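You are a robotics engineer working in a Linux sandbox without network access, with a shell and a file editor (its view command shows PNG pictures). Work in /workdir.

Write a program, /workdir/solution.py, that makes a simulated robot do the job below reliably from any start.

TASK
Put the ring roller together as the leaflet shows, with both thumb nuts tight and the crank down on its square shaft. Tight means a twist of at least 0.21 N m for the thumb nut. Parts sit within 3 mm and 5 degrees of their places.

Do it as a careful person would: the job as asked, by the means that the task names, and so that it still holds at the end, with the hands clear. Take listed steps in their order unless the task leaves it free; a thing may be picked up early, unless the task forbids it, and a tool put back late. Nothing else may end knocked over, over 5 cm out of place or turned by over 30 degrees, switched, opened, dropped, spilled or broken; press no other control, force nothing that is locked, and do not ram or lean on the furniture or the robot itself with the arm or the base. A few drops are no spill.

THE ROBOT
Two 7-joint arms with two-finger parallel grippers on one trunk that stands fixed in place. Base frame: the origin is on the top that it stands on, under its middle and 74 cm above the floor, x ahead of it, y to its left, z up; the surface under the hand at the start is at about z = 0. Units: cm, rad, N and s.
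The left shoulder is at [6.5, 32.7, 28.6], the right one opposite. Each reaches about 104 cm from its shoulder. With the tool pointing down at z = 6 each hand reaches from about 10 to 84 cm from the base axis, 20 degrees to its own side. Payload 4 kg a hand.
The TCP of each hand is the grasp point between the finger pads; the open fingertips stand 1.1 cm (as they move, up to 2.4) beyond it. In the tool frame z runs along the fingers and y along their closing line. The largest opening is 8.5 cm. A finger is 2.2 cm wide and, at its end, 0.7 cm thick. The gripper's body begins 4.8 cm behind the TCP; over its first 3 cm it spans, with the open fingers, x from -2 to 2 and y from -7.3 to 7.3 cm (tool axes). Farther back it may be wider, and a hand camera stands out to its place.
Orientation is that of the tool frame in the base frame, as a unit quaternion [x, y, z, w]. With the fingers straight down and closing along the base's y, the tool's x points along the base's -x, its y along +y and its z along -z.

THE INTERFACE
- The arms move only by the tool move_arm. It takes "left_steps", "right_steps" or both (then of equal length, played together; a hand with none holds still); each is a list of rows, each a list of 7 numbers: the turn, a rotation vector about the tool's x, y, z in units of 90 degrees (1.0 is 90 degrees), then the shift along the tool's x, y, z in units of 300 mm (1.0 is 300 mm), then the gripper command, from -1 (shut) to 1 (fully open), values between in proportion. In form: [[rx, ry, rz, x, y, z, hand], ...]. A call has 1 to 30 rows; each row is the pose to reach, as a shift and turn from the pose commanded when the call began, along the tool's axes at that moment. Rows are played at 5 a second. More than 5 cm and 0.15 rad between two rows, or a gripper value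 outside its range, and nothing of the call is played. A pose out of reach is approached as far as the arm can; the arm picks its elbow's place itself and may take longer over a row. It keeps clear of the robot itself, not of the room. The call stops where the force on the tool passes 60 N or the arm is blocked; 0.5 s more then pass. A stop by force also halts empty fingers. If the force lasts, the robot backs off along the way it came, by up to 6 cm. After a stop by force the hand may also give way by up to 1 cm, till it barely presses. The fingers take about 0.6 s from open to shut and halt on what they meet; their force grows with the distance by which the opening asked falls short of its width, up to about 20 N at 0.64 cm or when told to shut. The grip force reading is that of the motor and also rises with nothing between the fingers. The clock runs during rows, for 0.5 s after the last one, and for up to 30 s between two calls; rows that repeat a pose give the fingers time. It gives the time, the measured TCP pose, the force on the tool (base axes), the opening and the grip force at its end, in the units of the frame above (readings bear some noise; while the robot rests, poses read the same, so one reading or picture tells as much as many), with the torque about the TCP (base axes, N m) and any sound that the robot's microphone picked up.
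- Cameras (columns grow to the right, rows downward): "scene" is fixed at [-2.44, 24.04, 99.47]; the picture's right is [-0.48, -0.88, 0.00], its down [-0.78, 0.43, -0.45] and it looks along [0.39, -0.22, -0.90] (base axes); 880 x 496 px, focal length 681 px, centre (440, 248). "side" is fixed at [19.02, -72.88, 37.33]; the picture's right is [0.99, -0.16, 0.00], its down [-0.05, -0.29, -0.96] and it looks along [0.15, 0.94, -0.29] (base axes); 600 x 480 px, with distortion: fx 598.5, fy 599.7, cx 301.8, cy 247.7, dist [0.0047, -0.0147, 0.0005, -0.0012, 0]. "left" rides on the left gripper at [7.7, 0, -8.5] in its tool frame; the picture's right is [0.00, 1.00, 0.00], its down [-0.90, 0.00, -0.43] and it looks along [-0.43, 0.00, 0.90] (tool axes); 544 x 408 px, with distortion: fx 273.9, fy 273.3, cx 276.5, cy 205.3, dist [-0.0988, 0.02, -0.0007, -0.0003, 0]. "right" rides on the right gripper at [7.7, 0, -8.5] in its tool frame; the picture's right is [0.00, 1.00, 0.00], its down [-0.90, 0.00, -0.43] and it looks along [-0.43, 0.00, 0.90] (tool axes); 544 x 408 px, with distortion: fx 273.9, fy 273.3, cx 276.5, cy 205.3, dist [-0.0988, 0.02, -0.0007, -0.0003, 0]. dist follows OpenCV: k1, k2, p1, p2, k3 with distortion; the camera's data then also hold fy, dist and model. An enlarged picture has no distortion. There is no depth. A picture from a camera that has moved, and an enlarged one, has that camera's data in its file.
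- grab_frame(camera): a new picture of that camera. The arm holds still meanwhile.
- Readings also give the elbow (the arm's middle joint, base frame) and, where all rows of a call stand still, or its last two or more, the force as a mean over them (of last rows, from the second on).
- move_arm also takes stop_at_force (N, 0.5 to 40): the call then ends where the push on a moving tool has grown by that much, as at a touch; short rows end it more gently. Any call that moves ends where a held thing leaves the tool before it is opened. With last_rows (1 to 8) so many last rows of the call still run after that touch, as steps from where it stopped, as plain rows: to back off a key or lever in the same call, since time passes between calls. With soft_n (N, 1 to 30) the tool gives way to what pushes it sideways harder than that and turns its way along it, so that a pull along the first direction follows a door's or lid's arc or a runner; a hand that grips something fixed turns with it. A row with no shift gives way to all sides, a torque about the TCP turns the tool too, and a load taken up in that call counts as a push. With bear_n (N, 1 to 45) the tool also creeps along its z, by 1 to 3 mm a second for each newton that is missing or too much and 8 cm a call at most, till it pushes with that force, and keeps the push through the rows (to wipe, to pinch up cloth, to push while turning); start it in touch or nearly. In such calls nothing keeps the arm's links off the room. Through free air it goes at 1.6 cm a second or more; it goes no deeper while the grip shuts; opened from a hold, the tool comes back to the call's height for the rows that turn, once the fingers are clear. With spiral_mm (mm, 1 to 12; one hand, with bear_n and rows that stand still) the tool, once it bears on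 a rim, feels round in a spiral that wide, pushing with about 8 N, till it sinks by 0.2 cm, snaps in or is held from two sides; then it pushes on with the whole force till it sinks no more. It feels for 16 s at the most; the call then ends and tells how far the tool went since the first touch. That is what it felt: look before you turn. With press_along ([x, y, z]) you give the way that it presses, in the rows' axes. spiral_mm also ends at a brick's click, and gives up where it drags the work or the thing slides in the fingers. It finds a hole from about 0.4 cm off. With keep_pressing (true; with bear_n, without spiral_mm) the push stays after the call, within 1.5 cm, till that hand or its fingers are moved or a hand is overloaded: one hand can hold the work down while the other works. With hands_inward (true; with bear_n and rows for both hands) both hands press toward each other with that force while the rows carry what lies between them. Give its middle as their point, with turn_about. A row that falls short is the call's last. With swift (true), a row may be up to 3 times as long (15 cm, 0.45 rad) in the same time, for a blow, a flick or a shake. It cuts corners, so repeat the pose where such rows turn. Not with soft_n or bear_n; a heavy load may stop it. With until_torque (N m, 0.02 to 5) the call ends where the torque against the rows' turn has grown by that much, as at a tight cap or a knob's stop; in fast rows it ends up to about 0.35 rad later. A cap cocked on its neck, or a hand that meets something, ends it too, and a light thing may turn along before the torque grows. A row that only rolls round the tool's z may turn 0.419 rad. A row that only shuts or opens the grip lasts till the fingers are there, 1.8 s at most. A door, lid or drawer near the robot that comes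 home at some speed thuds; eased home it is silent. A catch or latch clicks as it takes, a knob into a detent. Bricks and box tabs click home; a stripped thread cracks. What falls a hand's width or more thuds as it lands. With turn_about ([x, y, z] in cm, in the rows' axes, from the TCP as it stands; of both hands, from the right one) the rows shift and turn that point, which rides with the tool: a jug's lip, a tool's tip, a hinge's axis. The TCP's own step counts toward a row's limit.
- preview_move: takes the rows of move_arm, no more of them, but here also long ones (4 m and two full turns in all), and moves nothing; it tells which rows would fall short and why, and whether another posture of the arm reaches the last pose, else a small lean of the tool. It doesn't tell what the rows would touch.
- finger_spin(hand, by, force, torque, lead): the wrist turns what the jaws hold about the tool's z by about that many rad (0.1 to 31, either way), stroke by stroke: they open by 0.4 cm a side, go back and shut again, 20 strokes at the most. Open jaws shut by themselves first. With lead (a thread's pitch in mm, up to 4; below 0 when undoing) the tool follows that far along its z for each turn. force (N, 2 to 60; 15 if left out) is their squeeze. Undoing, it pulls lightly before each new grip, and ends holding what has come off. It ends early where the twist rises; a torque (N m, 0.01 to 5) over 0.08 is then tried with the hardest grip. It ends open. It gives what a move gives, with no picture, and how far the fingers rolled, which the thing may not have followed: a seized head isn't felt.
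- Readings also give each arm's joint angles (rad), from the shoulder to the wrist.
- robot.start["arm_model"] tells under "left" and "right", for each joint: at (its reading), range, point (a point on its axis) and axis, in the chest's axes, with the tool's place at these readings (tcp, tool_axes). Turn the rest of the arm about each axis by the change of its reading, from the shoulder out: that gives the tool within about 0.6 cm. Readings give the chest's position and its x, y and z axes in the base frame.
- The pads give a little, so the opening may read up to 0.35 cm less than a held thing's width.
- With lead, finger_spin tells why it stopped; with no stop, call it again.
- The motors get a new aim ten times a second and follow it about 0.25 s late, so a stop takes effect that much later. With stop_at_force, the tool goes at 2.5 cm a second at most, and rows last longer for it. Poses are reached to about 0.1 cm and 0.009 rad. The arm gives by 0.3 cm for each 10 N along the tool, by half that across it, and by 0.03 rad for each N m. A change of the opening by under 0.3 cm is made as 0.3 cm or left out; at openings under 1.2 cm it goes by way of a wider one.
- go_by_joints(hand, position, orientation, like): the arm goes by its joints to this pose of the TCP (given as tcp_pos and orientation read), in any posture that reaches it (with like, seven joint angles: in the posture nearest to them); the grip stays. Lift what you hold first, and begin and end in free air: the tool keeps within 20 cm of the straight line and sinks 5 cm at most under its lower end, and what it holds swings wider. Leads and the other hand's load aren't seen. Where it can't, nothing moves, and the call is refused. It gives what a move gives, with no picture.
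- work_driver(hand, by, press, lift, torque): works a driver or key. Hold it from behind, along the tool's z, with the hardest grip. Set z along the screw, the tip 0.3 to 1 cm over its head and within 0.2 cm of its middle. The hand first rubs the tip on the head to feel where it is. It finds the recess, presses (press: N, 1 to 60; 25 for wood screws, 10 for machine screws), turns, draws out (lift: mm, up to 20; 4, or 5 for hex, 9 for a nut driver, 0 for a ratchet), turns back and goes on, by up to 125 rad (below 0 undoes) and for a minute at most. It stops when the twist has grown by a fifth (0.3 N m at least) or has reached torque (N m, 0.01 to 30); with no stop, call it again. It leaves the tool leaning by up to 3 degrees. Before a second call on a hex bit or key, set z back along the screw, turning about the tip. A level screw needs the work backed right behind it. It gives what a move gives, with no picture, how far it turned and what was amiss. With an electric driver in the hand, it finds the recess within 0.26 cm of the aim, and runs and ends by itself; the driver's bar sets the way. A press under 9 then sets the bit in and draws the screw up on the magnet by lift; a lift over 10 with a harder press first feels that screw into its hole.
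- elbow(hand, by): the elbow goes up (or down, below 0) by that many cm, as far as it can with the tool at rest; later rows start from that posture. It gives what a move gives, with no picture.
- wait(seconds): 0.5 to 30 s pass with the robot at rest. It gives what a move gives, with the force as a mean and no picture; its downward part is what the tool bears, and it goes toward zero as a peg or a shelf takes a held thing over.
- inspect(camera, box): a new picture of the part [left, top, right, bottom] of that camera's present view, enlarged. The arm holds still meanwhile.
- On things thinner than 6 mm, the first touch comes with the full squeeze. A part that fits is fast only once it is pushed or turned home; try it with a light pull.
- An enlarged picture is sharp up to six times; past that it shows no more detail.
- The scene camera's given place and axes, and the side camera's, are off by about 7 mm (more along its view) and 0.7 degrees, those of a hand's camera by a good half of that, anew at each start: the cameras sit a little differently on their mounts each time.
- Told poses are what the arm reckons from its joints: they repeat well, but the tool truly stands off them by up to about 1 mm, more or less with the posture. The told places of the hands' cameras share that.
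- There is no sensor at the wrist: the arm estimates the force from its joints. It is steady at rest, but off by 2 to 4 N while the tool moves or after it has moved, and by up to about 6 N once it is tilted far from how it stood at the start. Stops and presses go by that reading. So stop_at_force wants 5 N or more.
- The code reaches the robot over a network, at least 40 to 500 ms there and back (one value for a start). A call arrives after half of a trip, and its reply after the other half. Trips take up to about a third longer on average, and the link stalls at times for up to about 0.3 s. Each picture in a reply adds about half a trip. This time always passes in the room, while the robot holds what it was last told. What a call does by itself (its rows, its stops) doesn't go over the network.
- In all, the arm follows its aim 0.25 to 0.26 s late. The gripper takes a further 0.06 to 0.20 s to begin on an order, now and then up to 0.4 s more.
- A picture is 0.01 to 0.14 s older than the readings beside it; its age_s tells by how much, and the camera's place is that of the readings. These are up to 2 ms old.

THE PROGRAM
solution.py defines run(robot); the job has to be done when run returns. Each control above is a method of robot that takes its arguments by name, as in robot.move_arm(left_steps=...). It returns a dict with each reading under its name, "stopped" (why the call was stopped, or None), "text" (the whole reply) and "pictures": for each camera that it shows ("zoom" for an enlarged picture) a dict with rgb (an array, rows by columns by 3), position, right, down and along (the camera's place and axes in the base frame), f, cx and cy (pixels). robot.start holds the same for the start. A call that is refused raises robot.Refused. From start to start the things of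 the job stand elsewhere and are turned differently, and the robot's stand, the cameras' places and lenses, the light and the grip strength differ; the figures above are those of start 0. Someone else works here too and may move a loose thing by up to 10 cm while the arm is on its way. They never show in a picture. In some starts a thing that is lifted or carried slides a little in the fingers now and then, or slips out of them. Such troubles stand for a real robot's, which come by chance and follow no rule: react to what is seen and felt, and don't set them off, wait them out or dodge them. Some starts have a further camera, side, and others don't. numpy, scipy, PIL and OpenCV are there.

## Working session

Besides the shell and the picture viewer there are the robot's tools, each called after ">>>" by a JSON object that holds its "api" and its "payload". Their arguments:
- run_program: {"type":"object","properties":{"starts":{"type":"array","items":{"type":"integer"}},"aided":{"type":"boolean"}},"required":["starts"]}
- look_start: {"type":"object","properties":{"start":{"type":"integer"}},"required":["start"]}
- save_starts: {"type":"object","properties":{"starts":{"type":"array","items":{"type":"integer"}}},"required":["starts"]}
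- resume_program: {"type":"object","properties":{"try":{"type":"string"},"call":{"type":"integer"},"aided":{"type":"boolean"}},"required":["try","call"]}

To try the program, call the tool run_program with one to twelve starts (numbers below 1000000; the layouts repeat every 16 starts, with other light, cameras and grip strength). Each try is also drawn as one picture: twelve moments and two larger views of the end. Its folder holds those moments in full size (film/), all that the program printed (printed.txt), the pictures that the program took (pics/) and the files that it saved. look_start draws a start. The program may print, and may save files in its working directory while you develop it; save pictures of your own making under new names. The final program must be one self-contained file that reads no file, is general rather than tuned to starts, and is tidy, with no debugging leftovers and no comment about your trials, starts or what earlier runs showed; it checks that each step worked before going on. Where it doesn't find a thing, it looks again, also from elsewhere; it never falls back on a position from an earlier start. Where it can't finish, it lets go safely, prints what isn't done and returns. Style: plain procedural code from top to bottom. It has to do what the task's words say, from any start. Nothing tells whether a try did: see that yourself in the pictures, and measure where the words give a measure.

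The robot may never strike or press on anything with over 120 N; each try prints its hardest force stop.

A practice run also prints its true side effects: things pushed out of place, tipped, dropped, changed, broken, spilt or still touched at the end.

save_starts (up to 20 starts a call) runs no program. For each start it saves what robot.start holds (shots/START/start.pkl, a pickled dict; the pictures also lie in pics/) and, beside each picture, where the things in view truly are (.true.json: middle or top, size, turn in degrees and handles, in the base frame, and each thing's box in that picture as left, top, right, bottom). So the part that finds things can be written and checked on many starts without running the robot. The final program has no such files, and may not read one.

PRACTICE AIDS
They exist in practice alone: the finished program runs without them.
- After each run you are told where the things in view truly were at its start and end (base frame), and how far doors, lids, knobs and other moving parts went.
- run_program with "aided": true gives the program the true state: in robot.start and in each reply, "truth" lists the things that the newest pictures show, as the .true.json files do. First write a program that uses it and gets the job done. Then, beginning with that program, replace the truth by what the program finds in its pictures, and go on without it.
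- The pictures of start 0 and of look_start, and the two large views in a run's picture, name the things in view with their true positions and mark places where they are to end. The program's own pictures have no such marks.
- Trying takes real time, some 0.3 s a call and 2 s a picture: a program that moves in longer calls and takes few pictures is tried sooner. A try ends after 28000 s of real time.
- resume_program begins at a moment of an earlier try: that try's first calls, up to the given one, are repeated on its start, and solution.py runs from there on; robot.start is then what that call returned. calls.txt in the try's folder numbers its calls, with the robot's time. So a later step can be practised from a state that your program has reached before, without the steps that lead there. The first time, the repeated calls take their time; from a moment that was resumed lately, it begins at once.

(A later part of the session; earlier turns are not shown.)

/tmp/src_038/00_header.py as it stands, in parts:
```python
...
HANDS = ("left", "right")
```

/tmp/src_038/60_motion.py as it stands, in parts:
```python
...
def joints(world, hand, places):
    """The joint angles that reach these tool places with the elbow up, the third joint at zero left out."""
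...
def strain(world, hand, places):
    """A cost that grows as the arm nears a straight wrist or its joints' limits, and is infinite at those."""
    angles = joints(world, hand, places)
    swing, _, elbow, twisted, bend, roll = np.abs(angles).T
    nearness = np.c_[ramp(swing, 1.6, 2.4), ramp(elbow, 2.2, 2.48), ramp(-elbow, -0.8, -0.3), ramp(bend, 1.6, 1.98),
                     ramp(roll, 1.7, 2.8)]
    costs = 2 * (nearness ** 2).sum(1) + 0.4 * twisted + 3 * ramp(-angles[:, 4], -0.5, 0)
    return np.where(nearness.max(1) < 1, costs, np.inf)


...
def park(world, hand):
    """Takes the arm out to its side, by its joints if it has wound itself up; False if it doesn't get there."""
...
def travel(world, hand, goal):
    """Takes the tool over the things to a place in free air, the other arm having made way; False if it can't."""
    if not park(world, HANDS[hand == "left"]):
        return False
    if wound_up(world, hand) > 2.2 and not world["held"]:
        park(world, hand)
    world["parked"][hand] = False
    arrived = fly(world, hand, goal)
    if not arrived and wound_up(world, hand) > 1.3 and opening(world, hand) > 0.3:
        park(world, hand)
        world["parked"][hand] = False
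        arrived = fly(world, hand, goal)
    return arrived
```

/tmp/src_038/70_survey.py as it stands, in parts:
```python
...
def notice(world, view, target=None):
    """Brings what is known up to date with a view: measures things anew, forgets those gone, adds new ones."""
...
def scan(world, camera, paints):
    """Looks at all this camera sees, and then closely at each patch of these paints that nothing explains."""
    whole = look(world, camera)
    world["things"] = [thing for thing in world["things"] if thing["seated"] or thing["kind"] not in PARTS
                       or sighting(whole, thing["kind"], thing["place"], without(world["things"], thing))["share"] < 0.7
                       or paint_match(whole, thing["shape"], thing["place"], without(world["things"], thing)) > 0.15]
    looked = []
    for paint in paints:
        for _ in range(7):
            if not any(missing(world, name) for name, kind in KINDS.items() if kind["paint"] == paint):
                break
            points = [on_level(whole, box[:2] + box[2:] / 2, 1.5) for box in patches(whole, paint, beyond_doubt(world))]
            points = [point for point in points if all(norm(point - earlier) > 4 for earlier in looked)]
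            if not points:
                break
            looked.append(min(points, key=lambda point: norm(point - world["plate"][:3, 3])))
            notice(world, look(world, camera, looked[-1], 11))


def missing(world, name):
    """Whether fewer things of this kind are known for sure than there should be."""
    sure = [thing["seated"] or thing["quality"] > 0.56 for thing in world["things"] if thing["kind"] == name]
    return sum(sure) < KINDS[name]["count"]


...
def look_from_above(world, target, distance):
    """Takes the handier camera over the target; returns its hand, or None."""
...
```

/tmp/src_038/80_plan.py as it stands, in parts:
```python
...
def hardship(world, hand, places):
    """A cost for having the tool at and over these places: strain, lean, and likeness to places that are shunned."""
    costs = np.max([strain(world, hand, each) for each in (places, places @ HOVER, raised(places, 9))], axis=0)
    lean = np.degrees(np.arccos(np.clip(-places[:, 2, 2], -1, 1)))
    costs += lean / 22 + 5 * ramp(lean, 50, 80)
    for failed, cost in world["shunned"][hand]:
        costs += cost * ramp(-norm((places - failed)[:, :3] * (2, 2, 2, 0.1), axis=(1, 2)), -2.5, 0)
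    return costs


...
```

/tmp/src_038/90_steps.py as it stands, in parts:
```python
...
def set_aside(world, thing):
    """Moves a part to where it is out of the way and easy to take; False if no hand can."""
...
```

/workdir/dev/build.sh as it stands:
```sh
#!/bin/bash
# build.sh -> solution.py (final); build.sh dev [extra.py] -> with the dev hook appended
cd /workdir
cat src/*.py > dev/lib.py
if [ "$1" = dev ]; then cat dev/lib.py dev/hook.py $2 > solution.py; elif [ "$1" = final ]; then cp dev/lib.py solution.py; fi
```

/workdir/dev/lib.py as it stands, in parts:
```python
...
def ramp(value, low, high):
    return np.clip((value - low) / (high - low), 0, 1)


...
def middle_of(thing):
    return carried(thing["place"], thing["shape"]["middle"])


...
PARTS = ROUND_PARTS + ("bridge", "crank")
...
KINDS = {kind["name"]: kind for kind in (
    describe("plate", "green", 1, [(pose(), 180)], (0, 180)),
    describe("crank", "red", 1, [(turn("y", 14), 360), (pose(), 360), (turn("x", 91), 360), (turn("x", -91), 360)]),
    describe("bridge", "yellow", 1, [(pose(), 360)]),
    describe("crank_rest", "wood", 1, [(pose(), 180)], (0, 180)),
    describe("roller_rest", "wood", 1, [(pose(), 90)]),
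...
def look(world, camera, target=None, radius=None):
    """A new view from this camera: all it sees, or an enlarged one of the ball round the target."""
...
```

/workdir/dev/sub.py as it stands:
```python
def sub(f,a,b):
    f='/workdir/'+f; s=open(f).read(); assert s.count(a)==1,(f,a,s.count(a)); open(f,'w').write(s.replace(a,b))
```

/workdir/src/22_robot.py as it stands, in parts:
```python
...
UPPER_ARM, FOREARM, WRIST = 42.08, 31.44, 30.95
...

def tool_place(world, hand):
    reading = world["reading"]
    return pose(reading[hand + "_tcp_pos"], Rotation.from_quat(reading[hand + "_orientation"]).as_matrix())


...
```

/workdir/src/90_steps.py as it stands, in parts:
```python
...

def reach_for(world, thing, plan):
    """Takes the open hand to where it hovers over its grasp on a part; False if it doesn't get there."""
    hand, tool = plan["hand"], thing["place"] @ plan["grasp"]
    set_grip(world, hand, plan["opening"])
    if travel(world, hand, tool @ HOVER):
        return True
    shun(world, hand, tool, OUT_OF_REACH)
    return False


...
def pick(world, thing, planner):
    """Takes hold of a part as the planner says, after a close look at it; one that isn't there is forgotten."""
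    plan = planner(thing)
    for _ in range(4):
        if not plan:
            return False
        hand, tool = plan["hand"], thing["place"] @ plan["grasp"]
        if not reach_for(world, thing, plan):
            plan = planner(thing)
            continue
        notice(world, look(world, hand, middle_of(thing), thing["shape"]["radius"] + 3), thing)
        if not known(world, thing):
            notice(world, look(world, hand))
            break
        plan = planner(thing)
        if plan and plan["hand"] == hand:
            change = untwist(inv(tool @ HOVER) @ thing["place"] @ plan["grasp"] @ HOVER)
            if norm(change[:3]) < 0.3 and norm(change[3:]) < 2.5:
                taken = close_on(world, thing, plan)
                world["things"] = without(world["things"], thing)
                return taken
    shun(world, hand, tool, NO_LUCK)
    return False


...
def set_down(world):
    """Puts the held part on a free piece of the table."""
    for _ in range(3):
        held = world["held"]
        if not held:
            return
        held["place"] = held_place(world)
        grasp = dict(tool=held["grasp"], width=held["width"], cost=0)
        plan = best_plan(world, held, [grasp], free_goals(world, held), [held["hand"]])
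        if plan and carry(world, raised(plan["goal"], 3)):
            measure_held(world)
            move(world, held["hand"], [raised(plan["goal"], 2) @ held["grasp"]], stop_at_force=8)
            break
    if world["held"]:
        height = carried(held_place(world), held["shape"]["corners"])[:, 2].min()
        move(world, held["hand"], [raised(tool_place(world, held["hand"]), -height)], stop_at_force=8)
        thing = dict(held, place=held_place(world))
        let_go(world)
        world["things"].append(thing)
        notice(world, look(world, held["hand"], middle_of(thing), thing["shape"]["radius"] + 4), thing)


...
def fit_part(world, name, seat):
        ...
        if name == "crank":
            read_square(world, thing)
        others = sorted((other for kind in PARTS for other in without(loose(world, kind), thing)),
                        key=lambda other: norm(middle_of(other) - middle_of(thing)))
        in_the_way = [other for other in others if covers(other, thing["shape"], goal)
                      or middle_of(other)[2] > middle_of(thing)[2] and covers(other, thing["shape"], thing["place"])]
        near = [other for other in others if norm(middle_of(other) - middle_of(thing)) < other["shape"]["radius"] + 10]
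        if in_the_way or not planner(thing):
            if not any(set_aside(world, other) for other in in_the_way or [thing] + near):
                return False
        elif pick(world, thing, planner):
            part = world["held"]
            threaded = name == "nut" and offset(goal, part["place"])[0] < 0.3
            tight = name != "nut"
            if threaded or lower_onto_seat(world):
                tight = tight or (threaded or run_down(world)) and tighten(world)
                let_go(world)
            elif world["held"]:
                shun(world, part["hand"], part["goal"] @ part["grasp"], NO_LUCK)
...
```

```bash
cd /workdir && python - <<'E'
import sys; sys.path.insert(0,'dev')
from sub import sub
sub('src/70_survey.py','''    for paint in paints:
        for _ in range(7):
            if not any(missing(world, name) for name, kind in KINDS.items() if kind["paint"] == paint):
                break
''','''    for paint in paints:
        names = [name for name, kind in KINDS.items() if kind["paint"] == paint]
        for _ in range(7):
            if not any(missing(world, name, 0.66 if name in PARTS else 0.56) for name in names):
                break
''')
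sub('src/70_survey.py','''def missing(world, name):
    """Whether fewer things of this kind are known for sure than there should be."""
    sure = [thing["seated"] or thing["quality"] > 0.56 for thing in world["things"] if thing["kind"] == name]
''','''def missing(world, name, quality=0.56):
    """Whether fewer things of this kind are known that well than there should be."""
    sure = [thing["seated"] or thing["quality"] > quality for thing in world["things"] if thing["kind"] == name]
''')
sub('src/90_steps.py','''def reach_for(''','''def look_at(world, hand, thing, margin):
    """Takes a close look at a part and at that much round it; the part is forgotten if it isn't there."""
    notice(world, look(world, hand, middle_of(thing), thing["shape"]["radius"] + margin), thing)


def reach_for(''')
sub('src/90_steps.py','''        notice(world, look(world, hand, middle_of(thing), thing["shape"]["radius"] + 3), thing)
''','''        look_at(world, hand, thing, 3)
''')
sub('src/90_steps.py','''        notice(world, look(world, held["hand"], middle_of(thing), thing["shape"]["radius"] + 4), thing)
''','''        look_at(world, held["hand"], thing, 4)
''')
sub('src/90_steps.py','''            if not any(set_aside(world, other) for other in in_the_way or [thing] + near):
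                return False
''','''            stuck = in_the_way or [thing] + near
            if not any(set_aside(world, other) for other in stuck):
                look_at(world, look_from_above(world, middle_of(stuck[0]), 30) or "scene", stuck[0], 6)
''')
sub('src/80_plan.py','''    costs += lean / 22 + 5 * ramp(lean, 50, 80)
    for failed, cost in world["shunned"][hand]:
        costs += cost * ramp(-norm((places - failed)[:, :3] * (2, 2, 2, 0.1), axis=(1, 2)), -2.5, 0)
    return costs
''','''    shunned = sum(cost * ramp(-norm((places - failed)[:, :3] * (2, 2, 2, 0.1), axis=(1, 2)), -2.5, 0)
                  for failed, cost in world["shunned"][hand])
    return np.where(shunned < 40, costs + lean / 22 + 5 * ramp(lean, 50, 80) + shunned, np.inf)
''')
sub('src/60_motion.py','''    """A cost that grows as the arm nears a straight wrist or its joints' limits, and is infinite at those."""
    angles = joints(world, hand, places)
''','''    """A cost that grows as the arm nears the other arm, a straight wrist or its joints' limits; infinite at those."""
    angles = joints(world, hand, places)
    gaps = norm((np.array(places) @ (0, 0, -WRIST, 1))[:, :2] - world["shoulder"][other_than(hand)][:2], axis=1)
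''')
sub('src/60_motion.py','''0.4 * twisted + 3 * ramp(-angles[:, 4], -0.5, 0)
''','''0.4 * twisted + 3 * ramp(-angles[:, 4], -0.5, 0) + 8 * ramp(-gaps, -11.5, -10)
''')
sub('src/60_motion.py','''park(world, HANDS[hand == "left"])''','''park(world, other_than(hand))''')
sub('src/22_robot.py','''def tool_place(''','''def other_than(hand):
    return HANDS[hand == "left"]


def tool_place(''')
E
grep -n "strain(" src/*.py; cat src/00_header.py; awk 'length>120' src/*.py
```

```text
src/60_motion.py:48:def strain(world, hand, places):
src/70_survey.py:81:    costs = strain(world, hand, places) + np.array([tilt(place @ DOWN) / 15 for place in places])
src/80_plan.py:94:    costs = np.max([strain(world, hand, each) for each in (places, places @ HOVER, raised(places, 9))], axis=0)
"""Puts the ring roller together: bushes, grooved rollers, drive roller, bridge, thumb nuts and crank.

Lengths are in cm, and a place is a 4 x 4 pose in the base frame. Every thing has a model made of convex
pieces, which is laid over the pictures to measure it and drawn into a height map to keep clear of it.
All that is known about the room and the robot is kept in one dict, called world.
"""
from contextlib import suppress
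from functools import cache
from itertools import product

import cv2
import numpy as np
from numpy.linalg import inv, norm
from scipy.optimize import least_squares
from scipy.spatial import ConvexHull
from scipy.spatial.transform import Rotation

HANDS = ("left", "right")
```

```bash
cd /workdir && dev/build.sh lib && (python dev/t_logic.py 0 1 2 3 4 5 6 7 > /tmp/l1.txt & python dev/t_logic.py 8 9 10 11 12 13 14 15 > /tmp/l2.txt; wait); cat /tmp/l1.txt /tmp/l2.txt | cut -c1-420; cat dev/t_drop.py
```

```text
0 cpu 9 rows 695 bush/l c3.7 t15/15 o2.0 | bush/l c3.1 t0/0 o2.0 | roller/r c0.2 t0/0 o2.0 | roller/r c0.3 t0/0 o2.0 | drive[18 -2]/r c35.1 t0/0 o2.0 ASIDE[35 26] t90 | drive[38 30]/l c9.4 t45/45 o2.0 yaw-150 | bridge/l c1.4 t0/0 o2.0 | nut/l c2.9 t0/0 o2.0 | nut/r c0.8 t0/0 o2.0 | crank[ 42 -18]/r c9.0 t30/30 o2.0 w2.3 yaw-60 | crank/r c0.7 t0/0 o2.0 w1.8 yaw-90 | turn True []
1 cpu 4 rows 521 bush/r c2.9 t15/15 o2.0 | bush/r c1.6 t0/0 o2.0 | roller/r c0.1 t0/0 o2.0 | roller/r c0.9 t0/0 o2.0 | drive/l c0.5 t0/0 o2.0 yaw0 | bridge/l c0.3 t0/0 o2.0 | nut/l c0.3 t0/0 o2.0 | nut/l c1.3 t0/0 o2.0 | crank/l c4.3 t20/15 o2.0 w1.8 yaw-90 | turn True []
2 cpu 5 rows 532 bush/r c4.2 t15/15 o2.0 | bush/r c3.2 t0/0 o2.0 | roller/r c2.1 t15/15 o2.0 | roller/l c0.7 t0/0 o2.0 | drive/l c2.0 t0/0 o2.0 yaw0 | bridge/l c0.2 t0/0 o2.0 | nut/l c0.2 t0/0 o2.0 | nut/l c1.0 t0/0 o2.0 | crank/r c2.2 t6/15 o2.0 w1.8 yaw-90 | turn True []
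3 cpu 6 rows 724 bush/r c3.9 t15/15 o2.0 | bush/l c2.2 t0/0 o2.0 | roller/l c0.7 t0/0 o2.0 | roller/r c0.9 t0/0 o2.0 | drive/r c0.9 t0/0 o2.0 yaw-90 | bridge/l c1.0 t0/0 o2.0 | nut/l c1.6 t0/0 o2.0 | nut/r c1.1 t0/0 o2.0 | crank/l c2.7 t3/15 o2.0 w1.8 yaw-90 | turn True []
4 cpu 6 rows 531 bush/r c2.7 t0/0 o2.0 | bush/r c3.0 t0/0 o2.0 | roller/r c0.1 t0/0 o2.0 | roller/r c1.0 t0/0 o2.0 | drive/l c0.5 t0/0 o2.0 yaw180 | bridge/l c0.5 t0/0 o2.0 | nut/l c1.4 t0/0 o2.0 | nut/l c2.1 t0/0 o2.0 | crank/l c2.6 t3/15 o2.0 w1.8 yaw-90 | turn True []
5 cpu 7 rows 574 bush/r c2.2 t0/0 o2.0 | bush/r c2.1 t0/0 o2.0 | roller[11 45]/r c6.8 t30/30 o0.9 | roller/r c1.8 t0/0 o2.0 | drive/r c0.8 t0/0 o2.0 yaw180 | bridge/r c2.6 t0/0 o2.0 | nut[28 51]/l c5.4 t0/0 o2.0 | nut[27 42]/l c5.2 t15/15 o2.0 ASIDE[20 -4] t0 | nut/l c1.2 t0/0 o2.0 | crank[35 23]/l c9.1 t29/30 o2.0 w2.3 yaw-90 | turn True []
6 cpu 12 rows 764 bush/r c0.8 t0/0 o2.0 | bush/r c0.8 t0/0 o2.0 | roller/r c2.4 t15/15 o2.0 | roller/r c0.3 t0/0 o2.0 | drive/l c0.7 t0/0 o2.0 yaw-90 | bridge/l c0.6 t0/0 o2.0 | nut[33 36]/l c4.5 t0/0 o2.0 | nut/r c3.1 t15/15 o2.0 ASIDE[38 28] t0 | nut/r c1.2 t0/0 o2.0 | crank[ 42 -11]/l c24.4 t1/1 o2.0 w0.8 ASIDE[ 14 -21] t91 | crank[ 18 -16]/l c13.6 t46/47 o2.0 w2.3 ASIDE[ 13 -11] t14 | crank/l c2.7 t14/0 o2.0 w1.8
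7 cpu 5 rows 732 bush/l c2.2 t0/0 o2.0 | bush/l c3.9 t15/15 o2.0 | roller/l c0.9 t0/0 o2.0 | roller/l c1.3 t0/0 o2.0 | drive[ 28 -42]/r c9.2 t45/45 o2.0 yaw135 | bridge/l c0.7 t0/0 o2.0 | nut/r c0.8 t0/0 o2.0 | nut/r c0.9 t0/0 o2.0 | crank/l c1.2 t13/0 o2.0 w1.8 yaw-135 | crank/r c1.6 t0/0 o2.0 w1.8 yaw-90 | turn True []
8 cpu 5 rows 688 bush/r c1.1 t0/0 o2.0 | bush/l c3.8 t15/15 o2.0 | roller/r c0.1 t0/0 o2.0 | roller/l c0.5 t0/0 o2.0 | drive/r c0.6 t0/0 o2.0 yaw0 | bridge/l c0.2 t0/0 o2.0 | nut/l c1.5 t0/0 o2.0 | nut/r c2.8 t0/0 o1.4 | crank[39 -6]/r c8.6 t33/30 o2.0 w2.3 yaw-90 | turn True []
9 cpu 6 rows 604 bush/l c3.8 t15/15 o2.0 | bush/l c3.7 t15/15 o2.0 | roller/r c2.2 t15/15 o2.0 | roller/l c2.4 t15/15 o2.0 | drive/l c1.2 t0/0 o2.0 yaw0 | bridge/r c0.6 t0/0 o2.0 | nut/r c0.8 t0/0 o2.0 | nut[31 43]/l c4.6 t0/0 o2.0 | crank/l c2.2 t1/15 o2.0 w1.8 yaw-90 | turn True []
10 cpu 7 rows 622 bush/r c1.0 t0/0 o2.0 | bush/r c2.9 t0/0 o2.0 | roller/r c0.4 t0/0 o2.0 | roller/r c0.9 t0/0 o2.0 | drive/l c0.5 t0/0 o2.0 yaw180 | bridge/l c0.2 t0/0 o2.0 | nut/l c1.2 t0/0 o2.0 | nut/r c3.7 t15/15 o2.0 ASIDE[24 22] t0 | nut/r c1.0 t0/0 o2.0 | crank/r c2.1 t2/15 o2.0 w1.8 yaw-90 | turn True []
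11 cpu 6 rows 744 bush[12 26]/r c4.7 t15/15 o1.4 | bush/r c2.2 t0/0 o2.0 | roller[ 9 48]/r c5.4 t30/30 o1.4 | roller/l c2.3 t15/15 o2.0 | drive/r c0.6 t0/0 o2.0 yaw0 | bridge/r c1.1 t0/0 o2.0 | nut[24 63]/l c6.1 t0/0 o2.0 ASIDE[30  6] t0 | nut/r c2.2 t0/0 o2.0 | nut/r c0.2 t0/0 o2.0 | crank/l c3.9 t6/15 o1.4 w1.8 yaw-90 | turn True []
12 cpu 8 rows 672 bush/r c0.9 t0/0 o2.0 | bush/r c1.5 t0/0 o2.0 | roller/r c0.2 t0/0 o2.0 | roller/r c1.3 t0/0 o2.0 | drive/r c2.1 t15/15 o2.0 yaw0 | crank[ 17 -20]/l c8.5 t11/14 o2.0 w1.8 ASIDE[29 25] t14 | bridge/l c0.2 t0/0 o2.0 | nut/r c0.1 t0/0 o2.0 | nut[ 4 23]/r c4.8 t15/15 o2.0 ASIDE[18 22] t0 | nut/r c0.3 t0/0 o2.0 | crank/r c1.4 t1/15 o2.0 w1.8 yaw-90 | turn True []
13 cpu 12 rows 804 bush/l c2.2 t0/0 o2.0 | bush/l c3.6 t15/15 o2.0 | roller/l c1.4 t0/0 o2.0 | roller/r c1.0 t0/0 o2.0 | drive/l c0.5 t0/0 o2.0 yaw-90 | bridge/l c0.4 t0/0 o2.0 | nut/r c1.9 t0/0 o2.0 | nut/r c1.1 t0/0 o2.0 | crank[ 42 -15]/r c25.9 t4/1 o1.4 w0.8 ASIDE[35 12] t91 | crank[36 18]/l c13.6 t46/47 o2.0 w2.3 ASIDE[31 23] t14 | crank/r c1.4 t14/0 o2.0 w1.8 yaw-90 | turn True []
14 cpu 8 rows 750 bush[ 38 -53]/l c7.8 t45/45 o2.0 | bush/l c0.9 t0/0 o2.0 | roller/l c4.0 t30/30 o2.0 | roller/r c3.4 t15/15 o2.0 | drive/l c2.1 t15/15 o2.0 yaw180 | bridge/l c0.9 t0/0 o2.0 | nut[ 13 -56]/r c5.0 t15/15 o2.0 ASIDE[ 36 -14] t0 | nut/r c4.2 t15/15 o2.0 ASIDE[30 -4] t0 | nut/l c0.9 t0/0 o2.0 | nut/l c0.9 t0/0 o2.0 | crank[ 50 -26]/r c7.0 t27/15 o2.0 w1.8 yaw-90 | turn True []
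15 cpu 7 rows 756 bush/r c3.3 t0/0 o2.0 | bush/r c2.2 t0/0 o2.0 | roller/l c2.2 t15/15 o2.0 | roller/l c2.2 t0/0 o2.0 | drive[ 31 -30]/r c7.9 t45/45 o2.0 yaw150 | crank[22 -1]/r c4.9 t5/1 o2.0 w1.8 ASIDE[ 8 14] t14 | bridge/l c1.6 t0/0 o2.0 | nut[26 50]/l c6.3 t0/0 o2.0 | nut/l c0.9 t0/0 o2.0 | crank/r c1.5 t1/15 o2.0 w1.8 yaw-120 | crank/r c0.5 t0/0 o2.0 w1.8 yaw-90 | turn True []
"""offline: a part lies dropped at a random place; can the planner get it seated?"""
import sys;ARG=sys.argv[1:];sys.argv[1:]=['99'];src=open('/workdir/dev/t_logic.py').read();exec(src[:src.index('for s in map')])
import multiprocessing as mp
def one(seed):
    global out
    rng=np.random.default_rng(seed);s=int(rng.integers(16));w=fat(W[s]);w['robot']=Fake(w);w['undone']=[];out=[]
    k=int(rng.choice([0,1,0,1,2,3,4,6,7,6,7,8]));name,seat=STEPS[k]
    for n,st in STEPS[:k]:
        t=loose(w,n)[0];t.update(place=w['plate']@st,seated=True)
    t=loose(w,name)[0]
    for o in loose(w,name)[1:]: o['quality']=.6
    t['quality']=.9;others=without(w['things'],t);stances=KINDS[name]['stances'];j=int(rng.integers(1,len(stances)))
    if name=='bush' and j==2 or name=='drive' and j==2: j=1
    H,=height_map(others,[.1],feet(w));p0=middle_of(t)[:2];P=w['plate'][:2,3]
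    for _ in range(999):
        xy=p0+(P-p0)*rng.random()+rng.normal(size=2)*7;pl=pose((*xy,0))@turn('z',rng.random()*360)@stances[j][0]
        on=np.abs(carried(inv(w['plate']),(*xy,0))[:2]/(6,10)).max()<1;pl=raised(pl,2*on)
        if sunk(H,pl,t['shape']['marks'][:,:3])<.01 and 2<xy[0]<55: break
    t['place']=pl;t0=time.process_time();ok=lib.fit_part(w,name,seat)
    return ok,name,j,'%d L%d %s st%d at %s rel%s cpu %.0f: %s %s'%(seed,s,name,j,xy.round(),(xy-P).round(),time.process_time()-t0,' | '.join(out)[:330],w['robot'].bad[:1])
if __name__=='__main__':
    res=mp.Pool(2).map(one,range(int(ARG[0]),int(ARG[1])),1);cnt={}
    for ok,n,j,l in res:
        cnt.setdefault((n,j),[]).append(ok)
        if not ok or l.count('|')>=4 or 'LIMIT' in l: print('OK ' if ok else 'BAD',l)
    print({k:'%d/%d'%(sum(v),len(v)) for k,v in sorted(cnt.items())})
```

```bash
cd /workdir && cat dev/build.sh && cat /tmp/src_038/*.py > dev/lib.py && (python dev/t_logic.py 0 1 2 3 4 5 6 7 > /tmp/o1.txt & python dev/t_logic.py 8 9 10 11 12 13 14 15 > /tmp/o2.txt; wait); dev/build.sh lib; diff <(cat /tmp/o1.txt /tmp/o2.txt | sed 's/cpu [0-9]*//' | tr '|' '\n') <(cat /tmp/l1.txt /tmp/l2.txt | sed 's/cpu [0-9]*//' | tr '|' '\n')
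```

```text
#!/bin/bash
# build.sh -> solution.py (final); build.sh dev [extra.py] -> with the dev hook appended
cd /workdir
cat src/*.py > dev/lib.py
if [ "$1" = dev ]; then cat dev/lib.py dev/hook.py $2 > solution.py; elif [ "$1" = final ]; then cp dev/lib.py solution.py; fi
53c53
< 5  rows 572 bush/r c2.2 t0/0 o2.0 
---
> 5  rows 574 bush/r c2.2 t0/0 o2.0 
64c64
< 6  rows 762 bush/r c0.8 t0/0 o2.0 
---
> 6  rows 764 bush/r c0.8 t0/0 o2.0 
95c95
<  nut/r c2.7 t0/0 o1.4 
---
>  nut/r c2.8 t0/0 o1.4 
108c108
< 10  rows 626 bush/r c1.0 t0/0 o2.0 
---
> 10  rows 622 bush/r c1.0 t0/0 o2.0 
142c142
< 13  rows 802 bush/l c2.2 t0/0 o2.0 
---
> 13  rows 804 bush/l c2.2 t0/0 o2.0 
```

```bash
cd /workdir && timeout 560 python dev/t_drop.py 0 200 | cut -c1-400
```

```text
OK  9 L6 nut st2 at [33. 26.] rel[ 2. 20.] cpu 4: nut[33 26]/r c26.9 t45/45 o2.0 ASIDE[ 17 -12] t90 | nut[ 16 -12]/l c8.1 t45/45 o2.0 ASIDE[ 16 -12] t0 | nut/l c0.9 t0/0 o2.0 ['LIMIT[-1.99  0.24  2.68  0.34  0.87 -2.6 ]']
OK  22 L12 roller st1 at [17. 13.] rel[-10.  12.] cpu 0: roller[17 13]/r c6.7 t45/45 o2.0 ['LIMIT[ 1.83  0.14  2.72 -0.14  0.88  2.49]']
OK  42 L1 nut st2 at [ 40. -14.] rel[  9. -10.] cpu 6: nut[ 40 -14]/l c50.0 t0/0 o1.4 ASIDE[ 14 -14] t180 | nut[ 14 -14]/l c27.6 t45/45 o2.0 ASIDE[17 12] t90 | nut[16 12]/r c8.0 t45/45 o2.0 ASIDE[16 14] t0 | nut/r c0.2 t0/0 o2.0 ['LIMIT[ 2.1   0.23  2.63 -0.13  0.91  0.23]']
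OK  60 L2 bush st1 at [18. 21.] rel[-13.  25.] cpu 0: bush[18 21]/r c11.3 t54/45 o2.0 ['LIMIT[ 1.67  0.46  2.73 -1.08  0.82  2.84]']
OK  61 L6 roller st1 at [21.  2.] rel[-10.  -4.] cpu 0: roller[21  2]/r c7.7 t45/45 o1.4 ['LIMIT[ 1.46  0.22  2.6  -0.48  0.93 -0.05]']
OK  69 L0 drive st1 at [15.  5.] rel[-16.  -0.] cpu 0: drive[15  5]/l c9.9 t45/45 o1.4 yaw-150 ['LIMIT[-1.28  0.27  2.52  0.04  0.95 -0.07]']
OK  79 L1 crank st3 at [ 23. -24.] rel[ -9. -20.] cpu 3: crank[ 23 -24]/l c24.3 t31/61 o1.4 w2.3 ASIDE[17 -9] t14 | crank/l c2.6 t1/15 o2.0 w1.8 yaw-90 ['LIMIT[-1.42  0.61  1.87  0.02  0.22  3.08]']
OK  82 L11 crank st2 at [32.  6.] rel[  0. -20.] cpu 6: crank[32  6]/r c24.8 t1/1 o2.0 w0.8 ASIDE[16 -1] t91 | crank[20  4]/r c15.6 t46/47 o2.0 w2.3 ASIDE[20 -2] t14 | crank/l c2.9 t1/15 o2.0 w1.8 yaw-90 ['LIMIT[ 1.62  0.2   2.72 -0.44  0.85  2.25]']
OK  90 L10 roller st1 at [16. 17.] rel[-11.  16.] cpu 0: roller[16 17]/r c6.6 t45/45 o2.0 ['LIMIT[ 1.75  0.19  2.73 -0.52  0.83  2.51]']
OK  96 L13 nut st2 at [20.  5.] rel[-11.   9.] cpu 4: nut[20  5]/r c26.3 t45/45 o2.0 ASIDE[25 18] t90 | nut[26 18]/r c8.3 t45/45 o2.0 ASIDE[26 18] t0 | nut/r c0.9 t0/0 o2.0 ['LIMIT[ 1.49  0.24  2.65 -0.43  0.86  0.03]']
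OK  109 L8 drive st1 at [ 44. -29.] rel[ 13. -35.] cpu 0: drive[ 44 -29]/r c11.2 t45/45 o0.9 yaw135 ['LIMIT[0.05 0.9  0.65 0.07 2.37 0.1 ]']
OK  116 L3 bush st1 at [19. -3.] rel[-12.   1.] cpu 0: bush[19 -3]/l c12.0 t54/45 o1.4 ['LIMIT[-1.89  0.15  2.62 -0.43  0.89 -2.4 ]']
OK  123 L0 nut st2 at [22. 20.] rel[-9. 14.] cpu 4: nut[22 20]/l c31.1 t45/45 o0.9 ASIDE[ 15 -12] t90 | nut[ 16 -12]/l c7.7 t45/45 o2.0 ASIDE[ 16 -12] t0 | nut/l c0.9 t0/0 o2.0 ['LIMIT[-1.47  0.66  2.78 -0.21  0.37 -1.55]']
OK  137 L7 nut st1 at [ 23. -11.] rel[-8. -7.] cpu 2: nut[ 23 -11]/l c10.7 t45/45 o0.9 ASIDE[ 14 -14] t0 | nut/l c0.8 t0/0 o2.0 ['LIMIT[-1.49  0.26  2.58  0.58  0.89 -0.1 ]']
OK  143 L14 roller st1 at [ 18. -17.] rel[-0.  9.] cpu 0: roller[ 18 -17]/l c7.8 t45/45 o1.4 ['LIMIT[-1.53  0.21  2.58  0.74  0.91 -0.02]']
OK  151 L11 roller st1 at [24. 51.] rel[-7. 25.] cpu 2: roller[24 51]/l c39.2 t30/30 o2.0 ASIDE[15 18] t90 | roller[14 18]/r c6.5 t45/45 o2.0 ['LIMIT[2.09 0.14 2.71 0.03 0.87 0.29]']
OK  153 L11 crank st2 at [38. 13.] rel[  6. -13.] cpu 4: crank[38 13]/r c19.3 t31/61 o2.0 w2.3 ASIDE[20 -2] t14 | crank/l c2.9 t1/15 o2.0 w1.8 yaw-90 ['LIMIT[ 2.08  0.5   2.69 -0.18  0.83  2.46]']
BAD 159 L14 nut st1 at [ 17. -30.] rel[-2. -4.] cpu 10:  []
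BAD 168 L6 bush st1 at [ 7. -2.] rel[-24.  -7.] cpu 38: bridge/l c2.4 t0/0 o2.0 ASIDE[ 19 -12] t0 | bridge/l c2.3 t0/0 o2.0 ASIDE[ 19 -12] t0 | bridge/l c2.3 t0/0 o2.0 ASIDE[ 19 -12] t0 | bridge/l c2.3 t0/0 o2.0 ASIDE[ 19 -12] t0 | bridge/l c2.3 t0/0 o2.0 ASIDE[ 19 -12] t0 | bridge/l c2.3 t0/0 o2.0 ASIDE[ 19 -12] t0 | bridge/l c2.3 t0/0 o2.0 ASIDE[ 19 -12] t0 | bridge/l c2.3 t0/0 o2. []
OK  181 L11 nut st2 at [13. 46.] rel[-19.  19.] cpu 4: nut[13 46]/r c28.5 t45/45 o2.0 ASIDE[13 14] t90 | nut[14 14]/r c8.8 t45/45 o2.0 ASIDE[14 14] t0 | nut/r c0.7 t0/0 o2.0 ['LIMIT[ 1.16  1.49  0.    0.56  1.75 -1.36]']
OK  190 L4 drive st1 at [ 47. -23.] rel[ 16. -19.] cpu 0: drive[ 47 -23]/r c12.2 t45/45 o0.9 yaw150 ['LIMIT[0.12 1.08 0.23 0.24 2.59 0.33]']
OK  192 L13 nut st1 at [23. 43.] rel[-9. 47.] cpu 4: nut[23 43]/l c35.3 t30/30 o2.0 ASIDE[23 20] t90 | nut[24 18]/r c7.3 t45/45 o2.0 ASIDE[24 18] t0 | nut/r c0.9 t0/0 o2.0 ['LIMIT[ 1.33  0.24  2.55 -0.58  0.88  2.28]']
OK  198 L6 nut st2 at [26. 21.] rel[-5. 15.] cpu 4: nut[26 21]/l c27.7 t45/45 o2.0 ASIDE[ 15 -12] t90 | nut[ 16 -12]/l c7.7 t45/45 o2.0 ASIDE[ 16 -12] t0 | nut/l c0.9 t0/0 o2.0 ['LIMIT[-1.31  0.6   2.69  0.76  0.53 -2.32]']
{('bush', 1): '55/56', ('crank', 1): '7/7', ('crank', 2): '9/9', ('crank', 3): '9/9', ('drive', 1): '20/20', ('nut', 1): '38/39', ('nut', 2): '33/33', ('roller', 1): '27/27'}
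```

```bash
cd /workdir && dev/lg 038_start513 72 77 200; tail -5 runs/038_start513/log.txt | cut -c1-200; echo; grep -n "survey\|STEP" runs/038_start525/log.txt | cut -c1-260 | tail -8; tail -12 runs/038_start525/log.txt | cut -c1-200
```

```text
[  46.1] #14 go_by_joints left 0 {'hand': 'left', 'like': [-1.14660191889113, 0.08037619542619412, 0.0, 1.7170415664929806, 1.5254318169604568e-18, 1.3441748916706187, 0.012137905094815521], 'position
[  50.6] #15 mv right 15  p [31.79, -6.2, 23.31] w 8.52 F [0.0, -1.1, 1.8] Mz -0.13 q [ 0.7  0.2 -0.2  1.8  0.   1.1 -1.6]  
[  56.9] #17 mv right 22  p [29.29, -3.35, 23.38] w 8.52 F [-0.2, -0.9, 1.0] Mz -0.02 q [ 0.3  0.3 -0.7  1.8  0.2  1.1  0.9]  
[  58.0] #18 mv right 2  p [28.97, -3.17, 23.41] w 8.52 F [0.9, -1.0, 1.6] Mz 0.07 q [ 0.3  0.3 -0.8  1.8  0.3  1.1  1.2]  
[  63.5] #20 mv right 22  p [24.35, -59.0, 31.28] w 8.52 F [1.5, 0.5, 1.1] Mz -0.07 q [-0.7  0.   0.2  1.8 -0.   1.3  0.4]  
[  65.0] #21 mv right 4  p [19.98, -64.13, 32.55] w 8.52 F [0.9, 0.7, 1.0] Mz 0.1 q [-0.8  0.1  0.4  1.7 -0.   1.3  0.1]  
[  65.0]   <calibrate> (True, array([31.21, -4.06,  0.  ]), np.float64(0.03971632284172874), {'scene': array([-0.03, -0.4 ,  0.07, -0.16, -0.19, -1.12]), 'right': array([-0.12, -0.38, -0.04,  0.24,  0
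[  65.0]   <search> ['drive[16.25 -7.66  4.45] t0 h45 q0.87 s1.00']
[  65.0]   <survey> ['plate[31.21 -4.06  3.73] t0 h0 q0.84 s1.00', 'crank[ 38.22 -18.77   3.12] t24 h153 q0.81 s1.00', 'bridge[ 18.78 -24.92   0.49] t0 h24 q0.80 s1.00', 'crank_rest[ 35.73 -26.24   1.
[  88.8]   <measure_held> True change in tool frame [-0.08  0.06  0.06 -0.04  0.01 -0.08] [0.94 0.94 0.94]
[  88.8]   <plate_shift> [ 0.    0.    0.   -0.01  0.06  0.  ]
[  90.9] #39 mv right 1 {'saf': 10} p [28.51, 0.35, 10.95] w 1.96 F [-0.6, -0.4, 1.3] Mz 0.03 q [ 0.4  0.6 -0.6  1.9  0.1  0.8 -1.5]  
[  94.0] #40 mv right 2 {'saf': 10} p [28.45, 0.4, 5.12] w 1.96 F [-0.3, -0.1, 4.3] Mz 0.01 q [ 0.4  0.7 -0.5  1.9  0.2  0.6 -1.5]  
[  94.9] #41 mv right 1  p [28.45, 0.4, 5.12] w 1.96 F [-0.3, -0.1, 4.5] Mz 0.01 q [ 0.4  0.7 -0.5  1.9  0.2  0.6 -1.5]  
[  94.9]   <measure_held> True change in tool frame [0.01 0.06 0.   0.01 0.01 0.  ] [0.89 0.84 0.89]
[  94.9]   <offset> (array([0.02, 0.03, 0.3 ]), array([-0.01,  0.01]), 'h -0.0')
[  94.9]   <lower_onto_seat> True
[  96.5] #43 mv right 1  p [28.45, 0.4, 5.01] w 3.0 F [-0.5, 0.5, 1.8] Mz 0.02 q [ 0.4  0.7 -0.5  1.9  0.2  0.6 -1.5]  
[  97.8] #44 mv right 3  p [29.96, -0.48, 11.83] w 3.0 F [-0.4, -0.5, 0.4] Mz -0.03 q [ 0.3  0.6 -0.6  1.9  0.1  0.8 -1.5]  
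[  97.8]   <plate_shift> [ 0.    0.   -0.    0.    0.06  0.01]
[  97.8]   <offset> (array([0.02, 0.1 , 0.23]), array([0.01, 0.02]), 'h -3.5')
[  97.8]   <confirm> (True, 'bush[28.21  0.44  3.75] t0 h-3 q0.85 s0.88')
[  97.8] === STEP 1 bush after call 46
[  97.8]   <survey> ['crank[ 38.22 -18.77   3.12] t24 h153 q0.81 s1.00', 'bridge[ 18.78 -24.92   0.49] t0 h24 q0.80 s1.00', 'nut[45.76 20.76  0.75] t0 h-1 q0.84 s1.00', 'nut[34.34 14.58  0.75] t0 h0 q
[ 144.5] #72 mv right 1 {'saf': 8} p [41.64, 12.22, 3.02] w 3.52 F [1.2, -0.9, 3.6] Mz 0.03 q [ 0.7  1.  -0.6  1.4  0.8  1.  -0.4]  
[ 145.6] #73 mv right 1  p [41.68, 12.21, 3.05] w 4.56 F [1.1, -0.9, 4.1] Mz 0.03 q [ 0.7  1.  -0.6  1.4  0.8  1.  -0.3]  
[ 146.9] #74 mv right 3  p [40.73, 12.59, 9.94] w 4.56 F [0.1, -0.5, 0.3] Mz 0.08 q [ 0.7  0.9 -0.6  1.4  0.7  1.1 -0.3]  
[ 146.9]   <set_down> None
[ 146.9]   <set_aside> True
[ 146.9]   <survey> ['crank[ 38.22 -18.77   3.12] t24 h153 q0.81 s1.00', 'bridge[ 18.78 -24.92   0.49] t0 h24 q0.80 s1.00', 'nut[45.76 20.76  0.75] t0 h-1 q0.84 s1.00', 'nut[34.36 14.56  0.76] t0 h-0 
[ 154.3] #78 mv right 4  p [35.72, 14.67, 11.44] w 4.08 F [0.1, -3.0, 2.7] Mz 0.19 q [ 1.5  1.   0.   1.3  0.9  1.4 -2.3]  right hand out of reach, approached as far as the arm can: row 3 (row 3: the 
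[ 154.3]   <shun> right [40.4  12.32  2.76] 15 reach_for
[ 154.3]   <best_plan> bush right c55.2 open4.0 w2.0 g[-1.77 -0.    3.09] tilt 54/45 goal[28.22 -8.56  2.  ] t0 h-165
[ 155.7]   <best_plan> bush right c72.4 open4.0 w2.0 g[-1.45 -0.    3.55] tilt 54/45 goal[28.22 -8.56  2.  ] t0 h-165
[ 155.7]   <best_plan> bush right c72.4 open4.0 w2.0 g[-1.45 -0.    3.55] tilt 54/45 goal[28.22 -8.56  2.  ] t0 h-165
[ 157.3] #80 mv right 5  p [35.76, 14.57, 12.85] w 4.08 F [-1.7, -2.9, 3.4] Mz 0.43 q [ 1.4  1.  -0.   1.3  0.9  1.4 -2.3]  right hand out of reach, approached as far as the arm can: row 4 (row 4: the
[ 157.3]   <shun> right [40.03 12.51  2.38] 15 reach_for
[ 157.3]   <best_plan> bush right c87.4 open4.0 w2.0 g[-1.45 -0.    3.55] tilt 54/45 goal[28.22 -8.56  2.  ] t0 h-165
[ 158.7] #81 mv right 4  p [35.67, 14.62, 11.55] w 4.08 F [-0.2, -2.4, 4.0] Mz 0.28 q [ 1.4  1.  -0.   1.3  0.9  1.4 -2.3]  right hand out of reach, approached as far as the arm can: row 3 (row 3: the
[ 158.7]   <shun> right [40.03 12.51  2.38] 15 reach_for
[ 158.7]   <best_plan> bush right c102.1 open4.0 w2.0 g[-1.77 -0.    3.09] tilt 54/45 goal[28.22 -8.56  2.  ] t0 h-165
[ 160.1] #82 mv right 4  p [35.72, 14.65, 11.45] w 4.08 F [0.0, -3.9, 2.8] Mz 0.51 q [ 1.4  1.  -0.   1.3  0.9  1.4 -2.3]  right hand out of reach, approached as far as the arm can: row 3 (row 3: the 
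[ 160.1]   <shun> right [40.4  12.32  2.76] 15 reach_for
[ 160.1]   <best_plan> bush right c117.0 open4.0 w2.0 g[-1.45 -0.    3.55] tilt 54/45 goal[28.22 -8.56  2.  ] t0 h-165
[ 161.7] #83 mv right 5  p [35.8, 14.56, 12.95] w 4.08 F [-0.5, -3.1, 2.3] Mz 0.34 q [ 1.4  1.  -0.   1.3  0.9  1.4 -2.3]  right hand out of reach, approached as far as the arm can: row 4 (row 4: the 
[ 161.7]   <shun> right [40.03 12.51  2.38] 15 reach_for
[ 161.7]   <best_plan> bush right c131.7 open4.0 w2.0 g[-1.77 -0.    3.09] tilt 54/45 goal[28.22 -8.56  2.  ] t0 h-165
[ 166.1] #86 mv right 5  p [35.72, 14.64, 12.52] w 4.08 F [-0.5, -2.6, 3.6] Mz 0.38 q [ 1.4  1.  -0.   1.3  0.9  1.4 -2.3]  right hand out of reach, approached as far as the arm can: row 4 (row 4: the
[ 166.1]   <shun> right [40.03 12.51  2.38] 15 reach_for
[ 166.1]   <best_plan> bush right c178.8 open4.0 w2.0 g[-1.77 -0.    3.09] tilt 54/45 goal[28.22 -8.56  2.  ] t0 h-165
[ 172.0] #90 mv right 4  p [35.83, 14.64, 11.51] w 4.08 F [-0.7, -2.4, 2.6] Mz 0.29 q [ 1.4  1.  -0.   1.3  0.9  1.4 -2.3]  right hand out of reach, approached as far as the arm can: row 3 (row 3: the
[ 172.0]   <shun> right [40.4  12.32  2.76] 15 reach_for
[ 172.0]   <best_plan> bush right c240.6 open4.0 w2.0 g[-1.45 -0.    3.55] tilt 54/45 goal[28.22 -8.56  2.  ] t0 h-165
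[ 173.5] #91 mv right 5  p [35.77, 14.57, 12.8] w 4.08 F [-0.7, -2.9, 3.8] Mz 0.34 q [ 1.4  1.  -0.   1.3  0.9  1.4 -2.3]  right hand out of reach, approached as far as the arm can: row 4 (row 4: the 
[ 175.0]   <best_plan> bush right c272.8 open4.0 w2.0 g[-1.77 -0.    3.09] tilt 54/45 goal[28.22 -8.56  2.  ] t0 h-165
[ 176.5] #93 mv right 4  p [35.63, 14.69, 11.36] w 4.08 F [-0.8, -2.8, 3.4] Mz 0.4 q [ 1.4  1.  -0.   1.3  0.9  1.4 -2.3]  right hand out of reach, approached as far as the arm can: row 3 (row 3: the 
[ 176.5]   <shun> right [40.4  12.32  2.76] 15 reach_for
[ 176.5]   <best_plan> bush right c287.5 open4.0 w2.0 g[-1.45 -0.    3.55] tilt 54/45 goal[28.22 -8.56  2.  ] t0 h-165
[ 178.1] #94 mv right 5  p [35.67, 14.64, 12.5] w 4.08 F [-0.6, -3.6, 2.8] Mz 0.49 q [ 1.4  1.  -0.   1.3  0.9  1.4 -2.3]  right hand out of reach, approached as far as the arm can: row 4 (row 4: the 
[ 178.1]   <shun> right [40.03 12.51  2.38] 15 reach_for
[ 178.1]   <best_plan> bush right c302.4 open4.0 w2.0 g[-1.77 -0.    3.09] tilt 54/45 goal[28.22 -8.56  2.  ] t0 h-165
[ 185.4] #99 mv right 5  p [35.72, 14.55, 12.46] w 4.08 F [0.0, -1.6, 2.8] Mz 0.15 q [ 1.4  1.  -0.   1.3  0.9  1.4 -2.3]  right hand out of reach, approached as far as the arm can: row 4 (row 4: the 
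[ 185.4]   <shun> right [40.03 12.51  2.38] 15 reach_for
[ 185.4]   <best_plan> bush right c378.9 open4.0 w2.0 g[-1.77 -0.    3.09] tilt 54/45 goal[28.22 -8.56  2.  ] t0 h-165
[ 196.0]   <best_plan> bush right c472.9 open4.0 w2.0 g[-1.77 -0.    3.09] tilt 54/45 goal[28.22 -8.56  2.  ] t0 h-165
[ 197.3] #106 mv right 4  p [35.74, 14.57, 11.5] w 4.08 F [0.7, -3.0, 2.4] Mz 0.32 q [ 1.4  1.  -0.   1.3  0.9  1.4 -2.4]  right hand out of reach, approached as far as the arm can: row 3 (row 3: the 
[ 197.3]   <shun> right [40.4  12.32  2.76] 15 reach_for
[ 197.3]   <best_plan> bush right c487.8 open4.0 w2.0 g[-1.45 -0.    3.55] tilt 54/45 goal[28.22 -8.56  2.  ] t0 h-165
[ 198.9] #107 mv right 5  p [35.76, 14.63, 12.72] w 4.08 F [-0.4, -3.1, 3.3] Mz 0.22 q [ 1.4  1.  -0.   1.3  0.9  1.4 -2.3]  right hand out of reach, approached as far as the arm can: row 4 (row 4: th
[ 198.9]   <shun> right [40.03 12.51  2.38] 15 reach_for
[ 198.9]   <best_plan> bush right c502.5 open4.0 w2.0 g[-1.77 -0.    3.09] tilt 54/45 goal[28.22 -8.56  2.  ] t0 h-165
[ 219.5]   <best_plan> bush right c720.1 open4.0 w2.0 g[-1.77 -0.    3.09] tilt 54/45 goal[28.22 -8.56  2.  ] t0 h-165
[ 220.9] #122 mv right 4  p [35.71, 14.58, 11.49] w 4.08 F [-0.9, -2.9, 2.7] Mz 0.3 q [ 1.4  1.  -0.1  1.3  0.9  1.4 -2.4]  right hand out of reach, approached as far as the arm can: row 3 (row 3: the
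[ 220.9]   <shun> right [40.4  12.32  2.76] 15 reach_for
[ 220.9]   <best_plan> bush right c735.0 open4.0 w2.0 g[-1.45 -0.    3.55] tilt 54/45 goal[28.22 -8.56  2.  ] t0 h-165
[ 222.5] #123 mv right 5  p [35.75, 14.59, 12.84] w 4.08 F [0.7, -3.3, 2.3] Mz 0.21 q [ 1.4  1.  -0.1  1.3  0.9  1.4 -2.4]  right hand out of reach, approached as far as the arm can: row 4 (row 4: the
[ 222.5]   <shun> right [40.03 12.51  2.38] 15 reach_for
[ 222.5]   <best_plan> bush right c749.8 open4.0 w2.0 g[-1.77 -0.    3.09] tilt 54/45 goal[28.22 -8.56  2.  ] t0 h-165
[ 257.8]   <shun> right [40.03 12.51  2.38] 2.5 pick
[ 257.8]   <pick> cpu 0.4 False
[ 257.8]   <set_down> cpu 0.0 None
[ 263.8] #148 move_arm right 22  p [24.61, -56.52, 25.59] w 4.08 F [-1.0, -0.8, 0.6] Mz 0.05 q [-0.3  0.1  0.4  2.   0.2  1.2 -0.4]  
[ 265.1] #149 move_arm right 3  p [19.91, -64.0, 32.53] w 4.08 F [-0.7, 0.8, 0.0] Mz -0.02 q [-0.6  0.1  0.6  1.7 -0.   1.3  0.1]  

98:[  97.6] === STEP 1 bush after call 45
99:[  97.6]   <survey> cpu 0.0 ['crank[ 41.54 -14.56   1.31] t90 h64 q0.83 s1.00', 'bridge[15.18 -6.2   0.5 ] t0 h-41 q0.84 s1.00', 'bush[ 19.65 -20.87   1.75] t0 h-1 q0.77 s1.00', 'drive[ 24.2  -27.4    4.45] t0 h20 q0.76 s1.00', 'nut[33.28 31.57  0.75] t0 h-
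139:[ 131.6]   <survey> cpu 1.5 ['crank[ 41.54 -14.56   1.31] t90 h64 q0.83 s1.00', 'bridge[15.18 -6.2   0.5 ] t0 h-41 q0.84 s1.00', 'drive[ 24.2  -27.4    4.45] t0 h20 q0.76 s1.00', 'nut[33.28 31.57  0.75] t0 h-1 q0.79 s0.92', 'nut[35.16 23.48  0.75] t0 h-1 q
179:[ 172.7] === STEP 2 roller after call 83
180:[ 172.7]   <survey> cpu 0.0 ['crank[ 41.54 -14.56   1.31] t90 h64 q0.83 s1.00', 'bridge[15.18 -6.2   0.5 ] t0 h-41 q0.84 s1.00', 'drive[ 24.2  -27.4    4.45] t0 h20 q0.76 s1.00', 'nut[33.28 31.57  0.75] t0 h-1 q0.79 s0.92', 'nut[35.16 23.48  0.75] t0 h-1 q
214:[ 205.7] === STEP 3 roller after call 101
215:[ 205.7]   <survey> cpu 0.0 ['crank[ 41.54 -14.56   1.31] t90 h64 q0.83 s1.00', 'bridge[15.18 -6.2   0.5 ] t0 h-41 q0.84 s1.00', 'drive[ 24.2  -27.4    4.45] t0 h20 q0.76 s1.00', 'nut[33.28 31.57  0.75] t0 h-1 q0.79 s0.92', 'nut[35.16 23.48  0.75] t0 h-1 q
247:[ 235.4]   <survey> cpu 0.0 ['crank[ 41.54 -14.56   1.31] t90 h64 q0.83 s1.00', 'drive[ 24.2  -27.4    4.45] t0 h20 q0.76 s1.00', 'nut[33.28 31.57  0.75] t0 h-1 q0.79 s0.92', 'nut[35.16 23.48  0.75] t0 h-1 q0.80 s1.00', 'roller[6.03 1.73 2.49] t90 h179 q0.
[ 235.4] #114 inspect {'camera': 'left', 'box': [54, 26, 494, 356]}
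[ 235.4]   <settle> notice bridge[ 14.09 -18.     0.49] t0 h-60 q0.79 s0.90
[ 235.4]   <search> cpu 2.7 []
[ 235.4]   <set_down> cpu 3.3 None
[ 235.4]   <set_aside> cpu 6.6 True
[ 235.4]   <survey> cpu 0.0 ['crank[ 41.54 -14.56   1.31] t90 h64 q0.83 s1.00', 'drive[ 24.2  -27.4    4.45] t0 h20 q0.76 s1.00', 'nut[33.28 31.57  0.75] t0 h-1 q0.79 s0.92', 'nut[35.16 23.48  0.75] t
[ 235.4]   <best_plan> cpu 0.0 None
[ 235.4]   <best_plan> cpu 0.1 None
[ 235.4]   <set_aside> cpu 0.4 False
[ 235.4]   <set_down> cpu 0.0 None
[ 244.1] #115 move_arm left 22  p [25.89, 58.02, 28.4] w 4.16 F [0.3, -0.3, -0.3] Mz -0.25 q [-0.8  0.1  0.2  1.9 -0.   1.2  0.2]  
[ 245.4] #116 move_arm left 3  p [20.12, 64.02, 32.47] w 4.16 F [0.5, -1.2, -0.6] Mz -0.13 q [-0.9  0.1  0.3  1.7 -0.   1.3  0. ]  
```

```bash
cd /workdir && python - <<'E'
import pickle
w=pickle.load(open('runs/038_start513/world.pkl','rb'))
w['shunned']=dict(left=[],right=[]); w['parked']['right']=False; w['undone']=["fit a "+n for n in 'bush bush roller roller drive bridge nut nut crank'.split()]+['turn']
pickle.dump((1,w),open('runs/038_start513/w_75.pkl','wb'))
E
sed -n 76,78p runs/038_start513/calls.txt | cut -c1-150; echo '{"quick":1,"until":2,"resume":"038_start513/w_75.pkl"}' > dev/cfg.json; dev/build.sh dev
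```

```text
76 151.5 s move_arm
77 152.8 s move_arm
78 154.3 s move_arm
```

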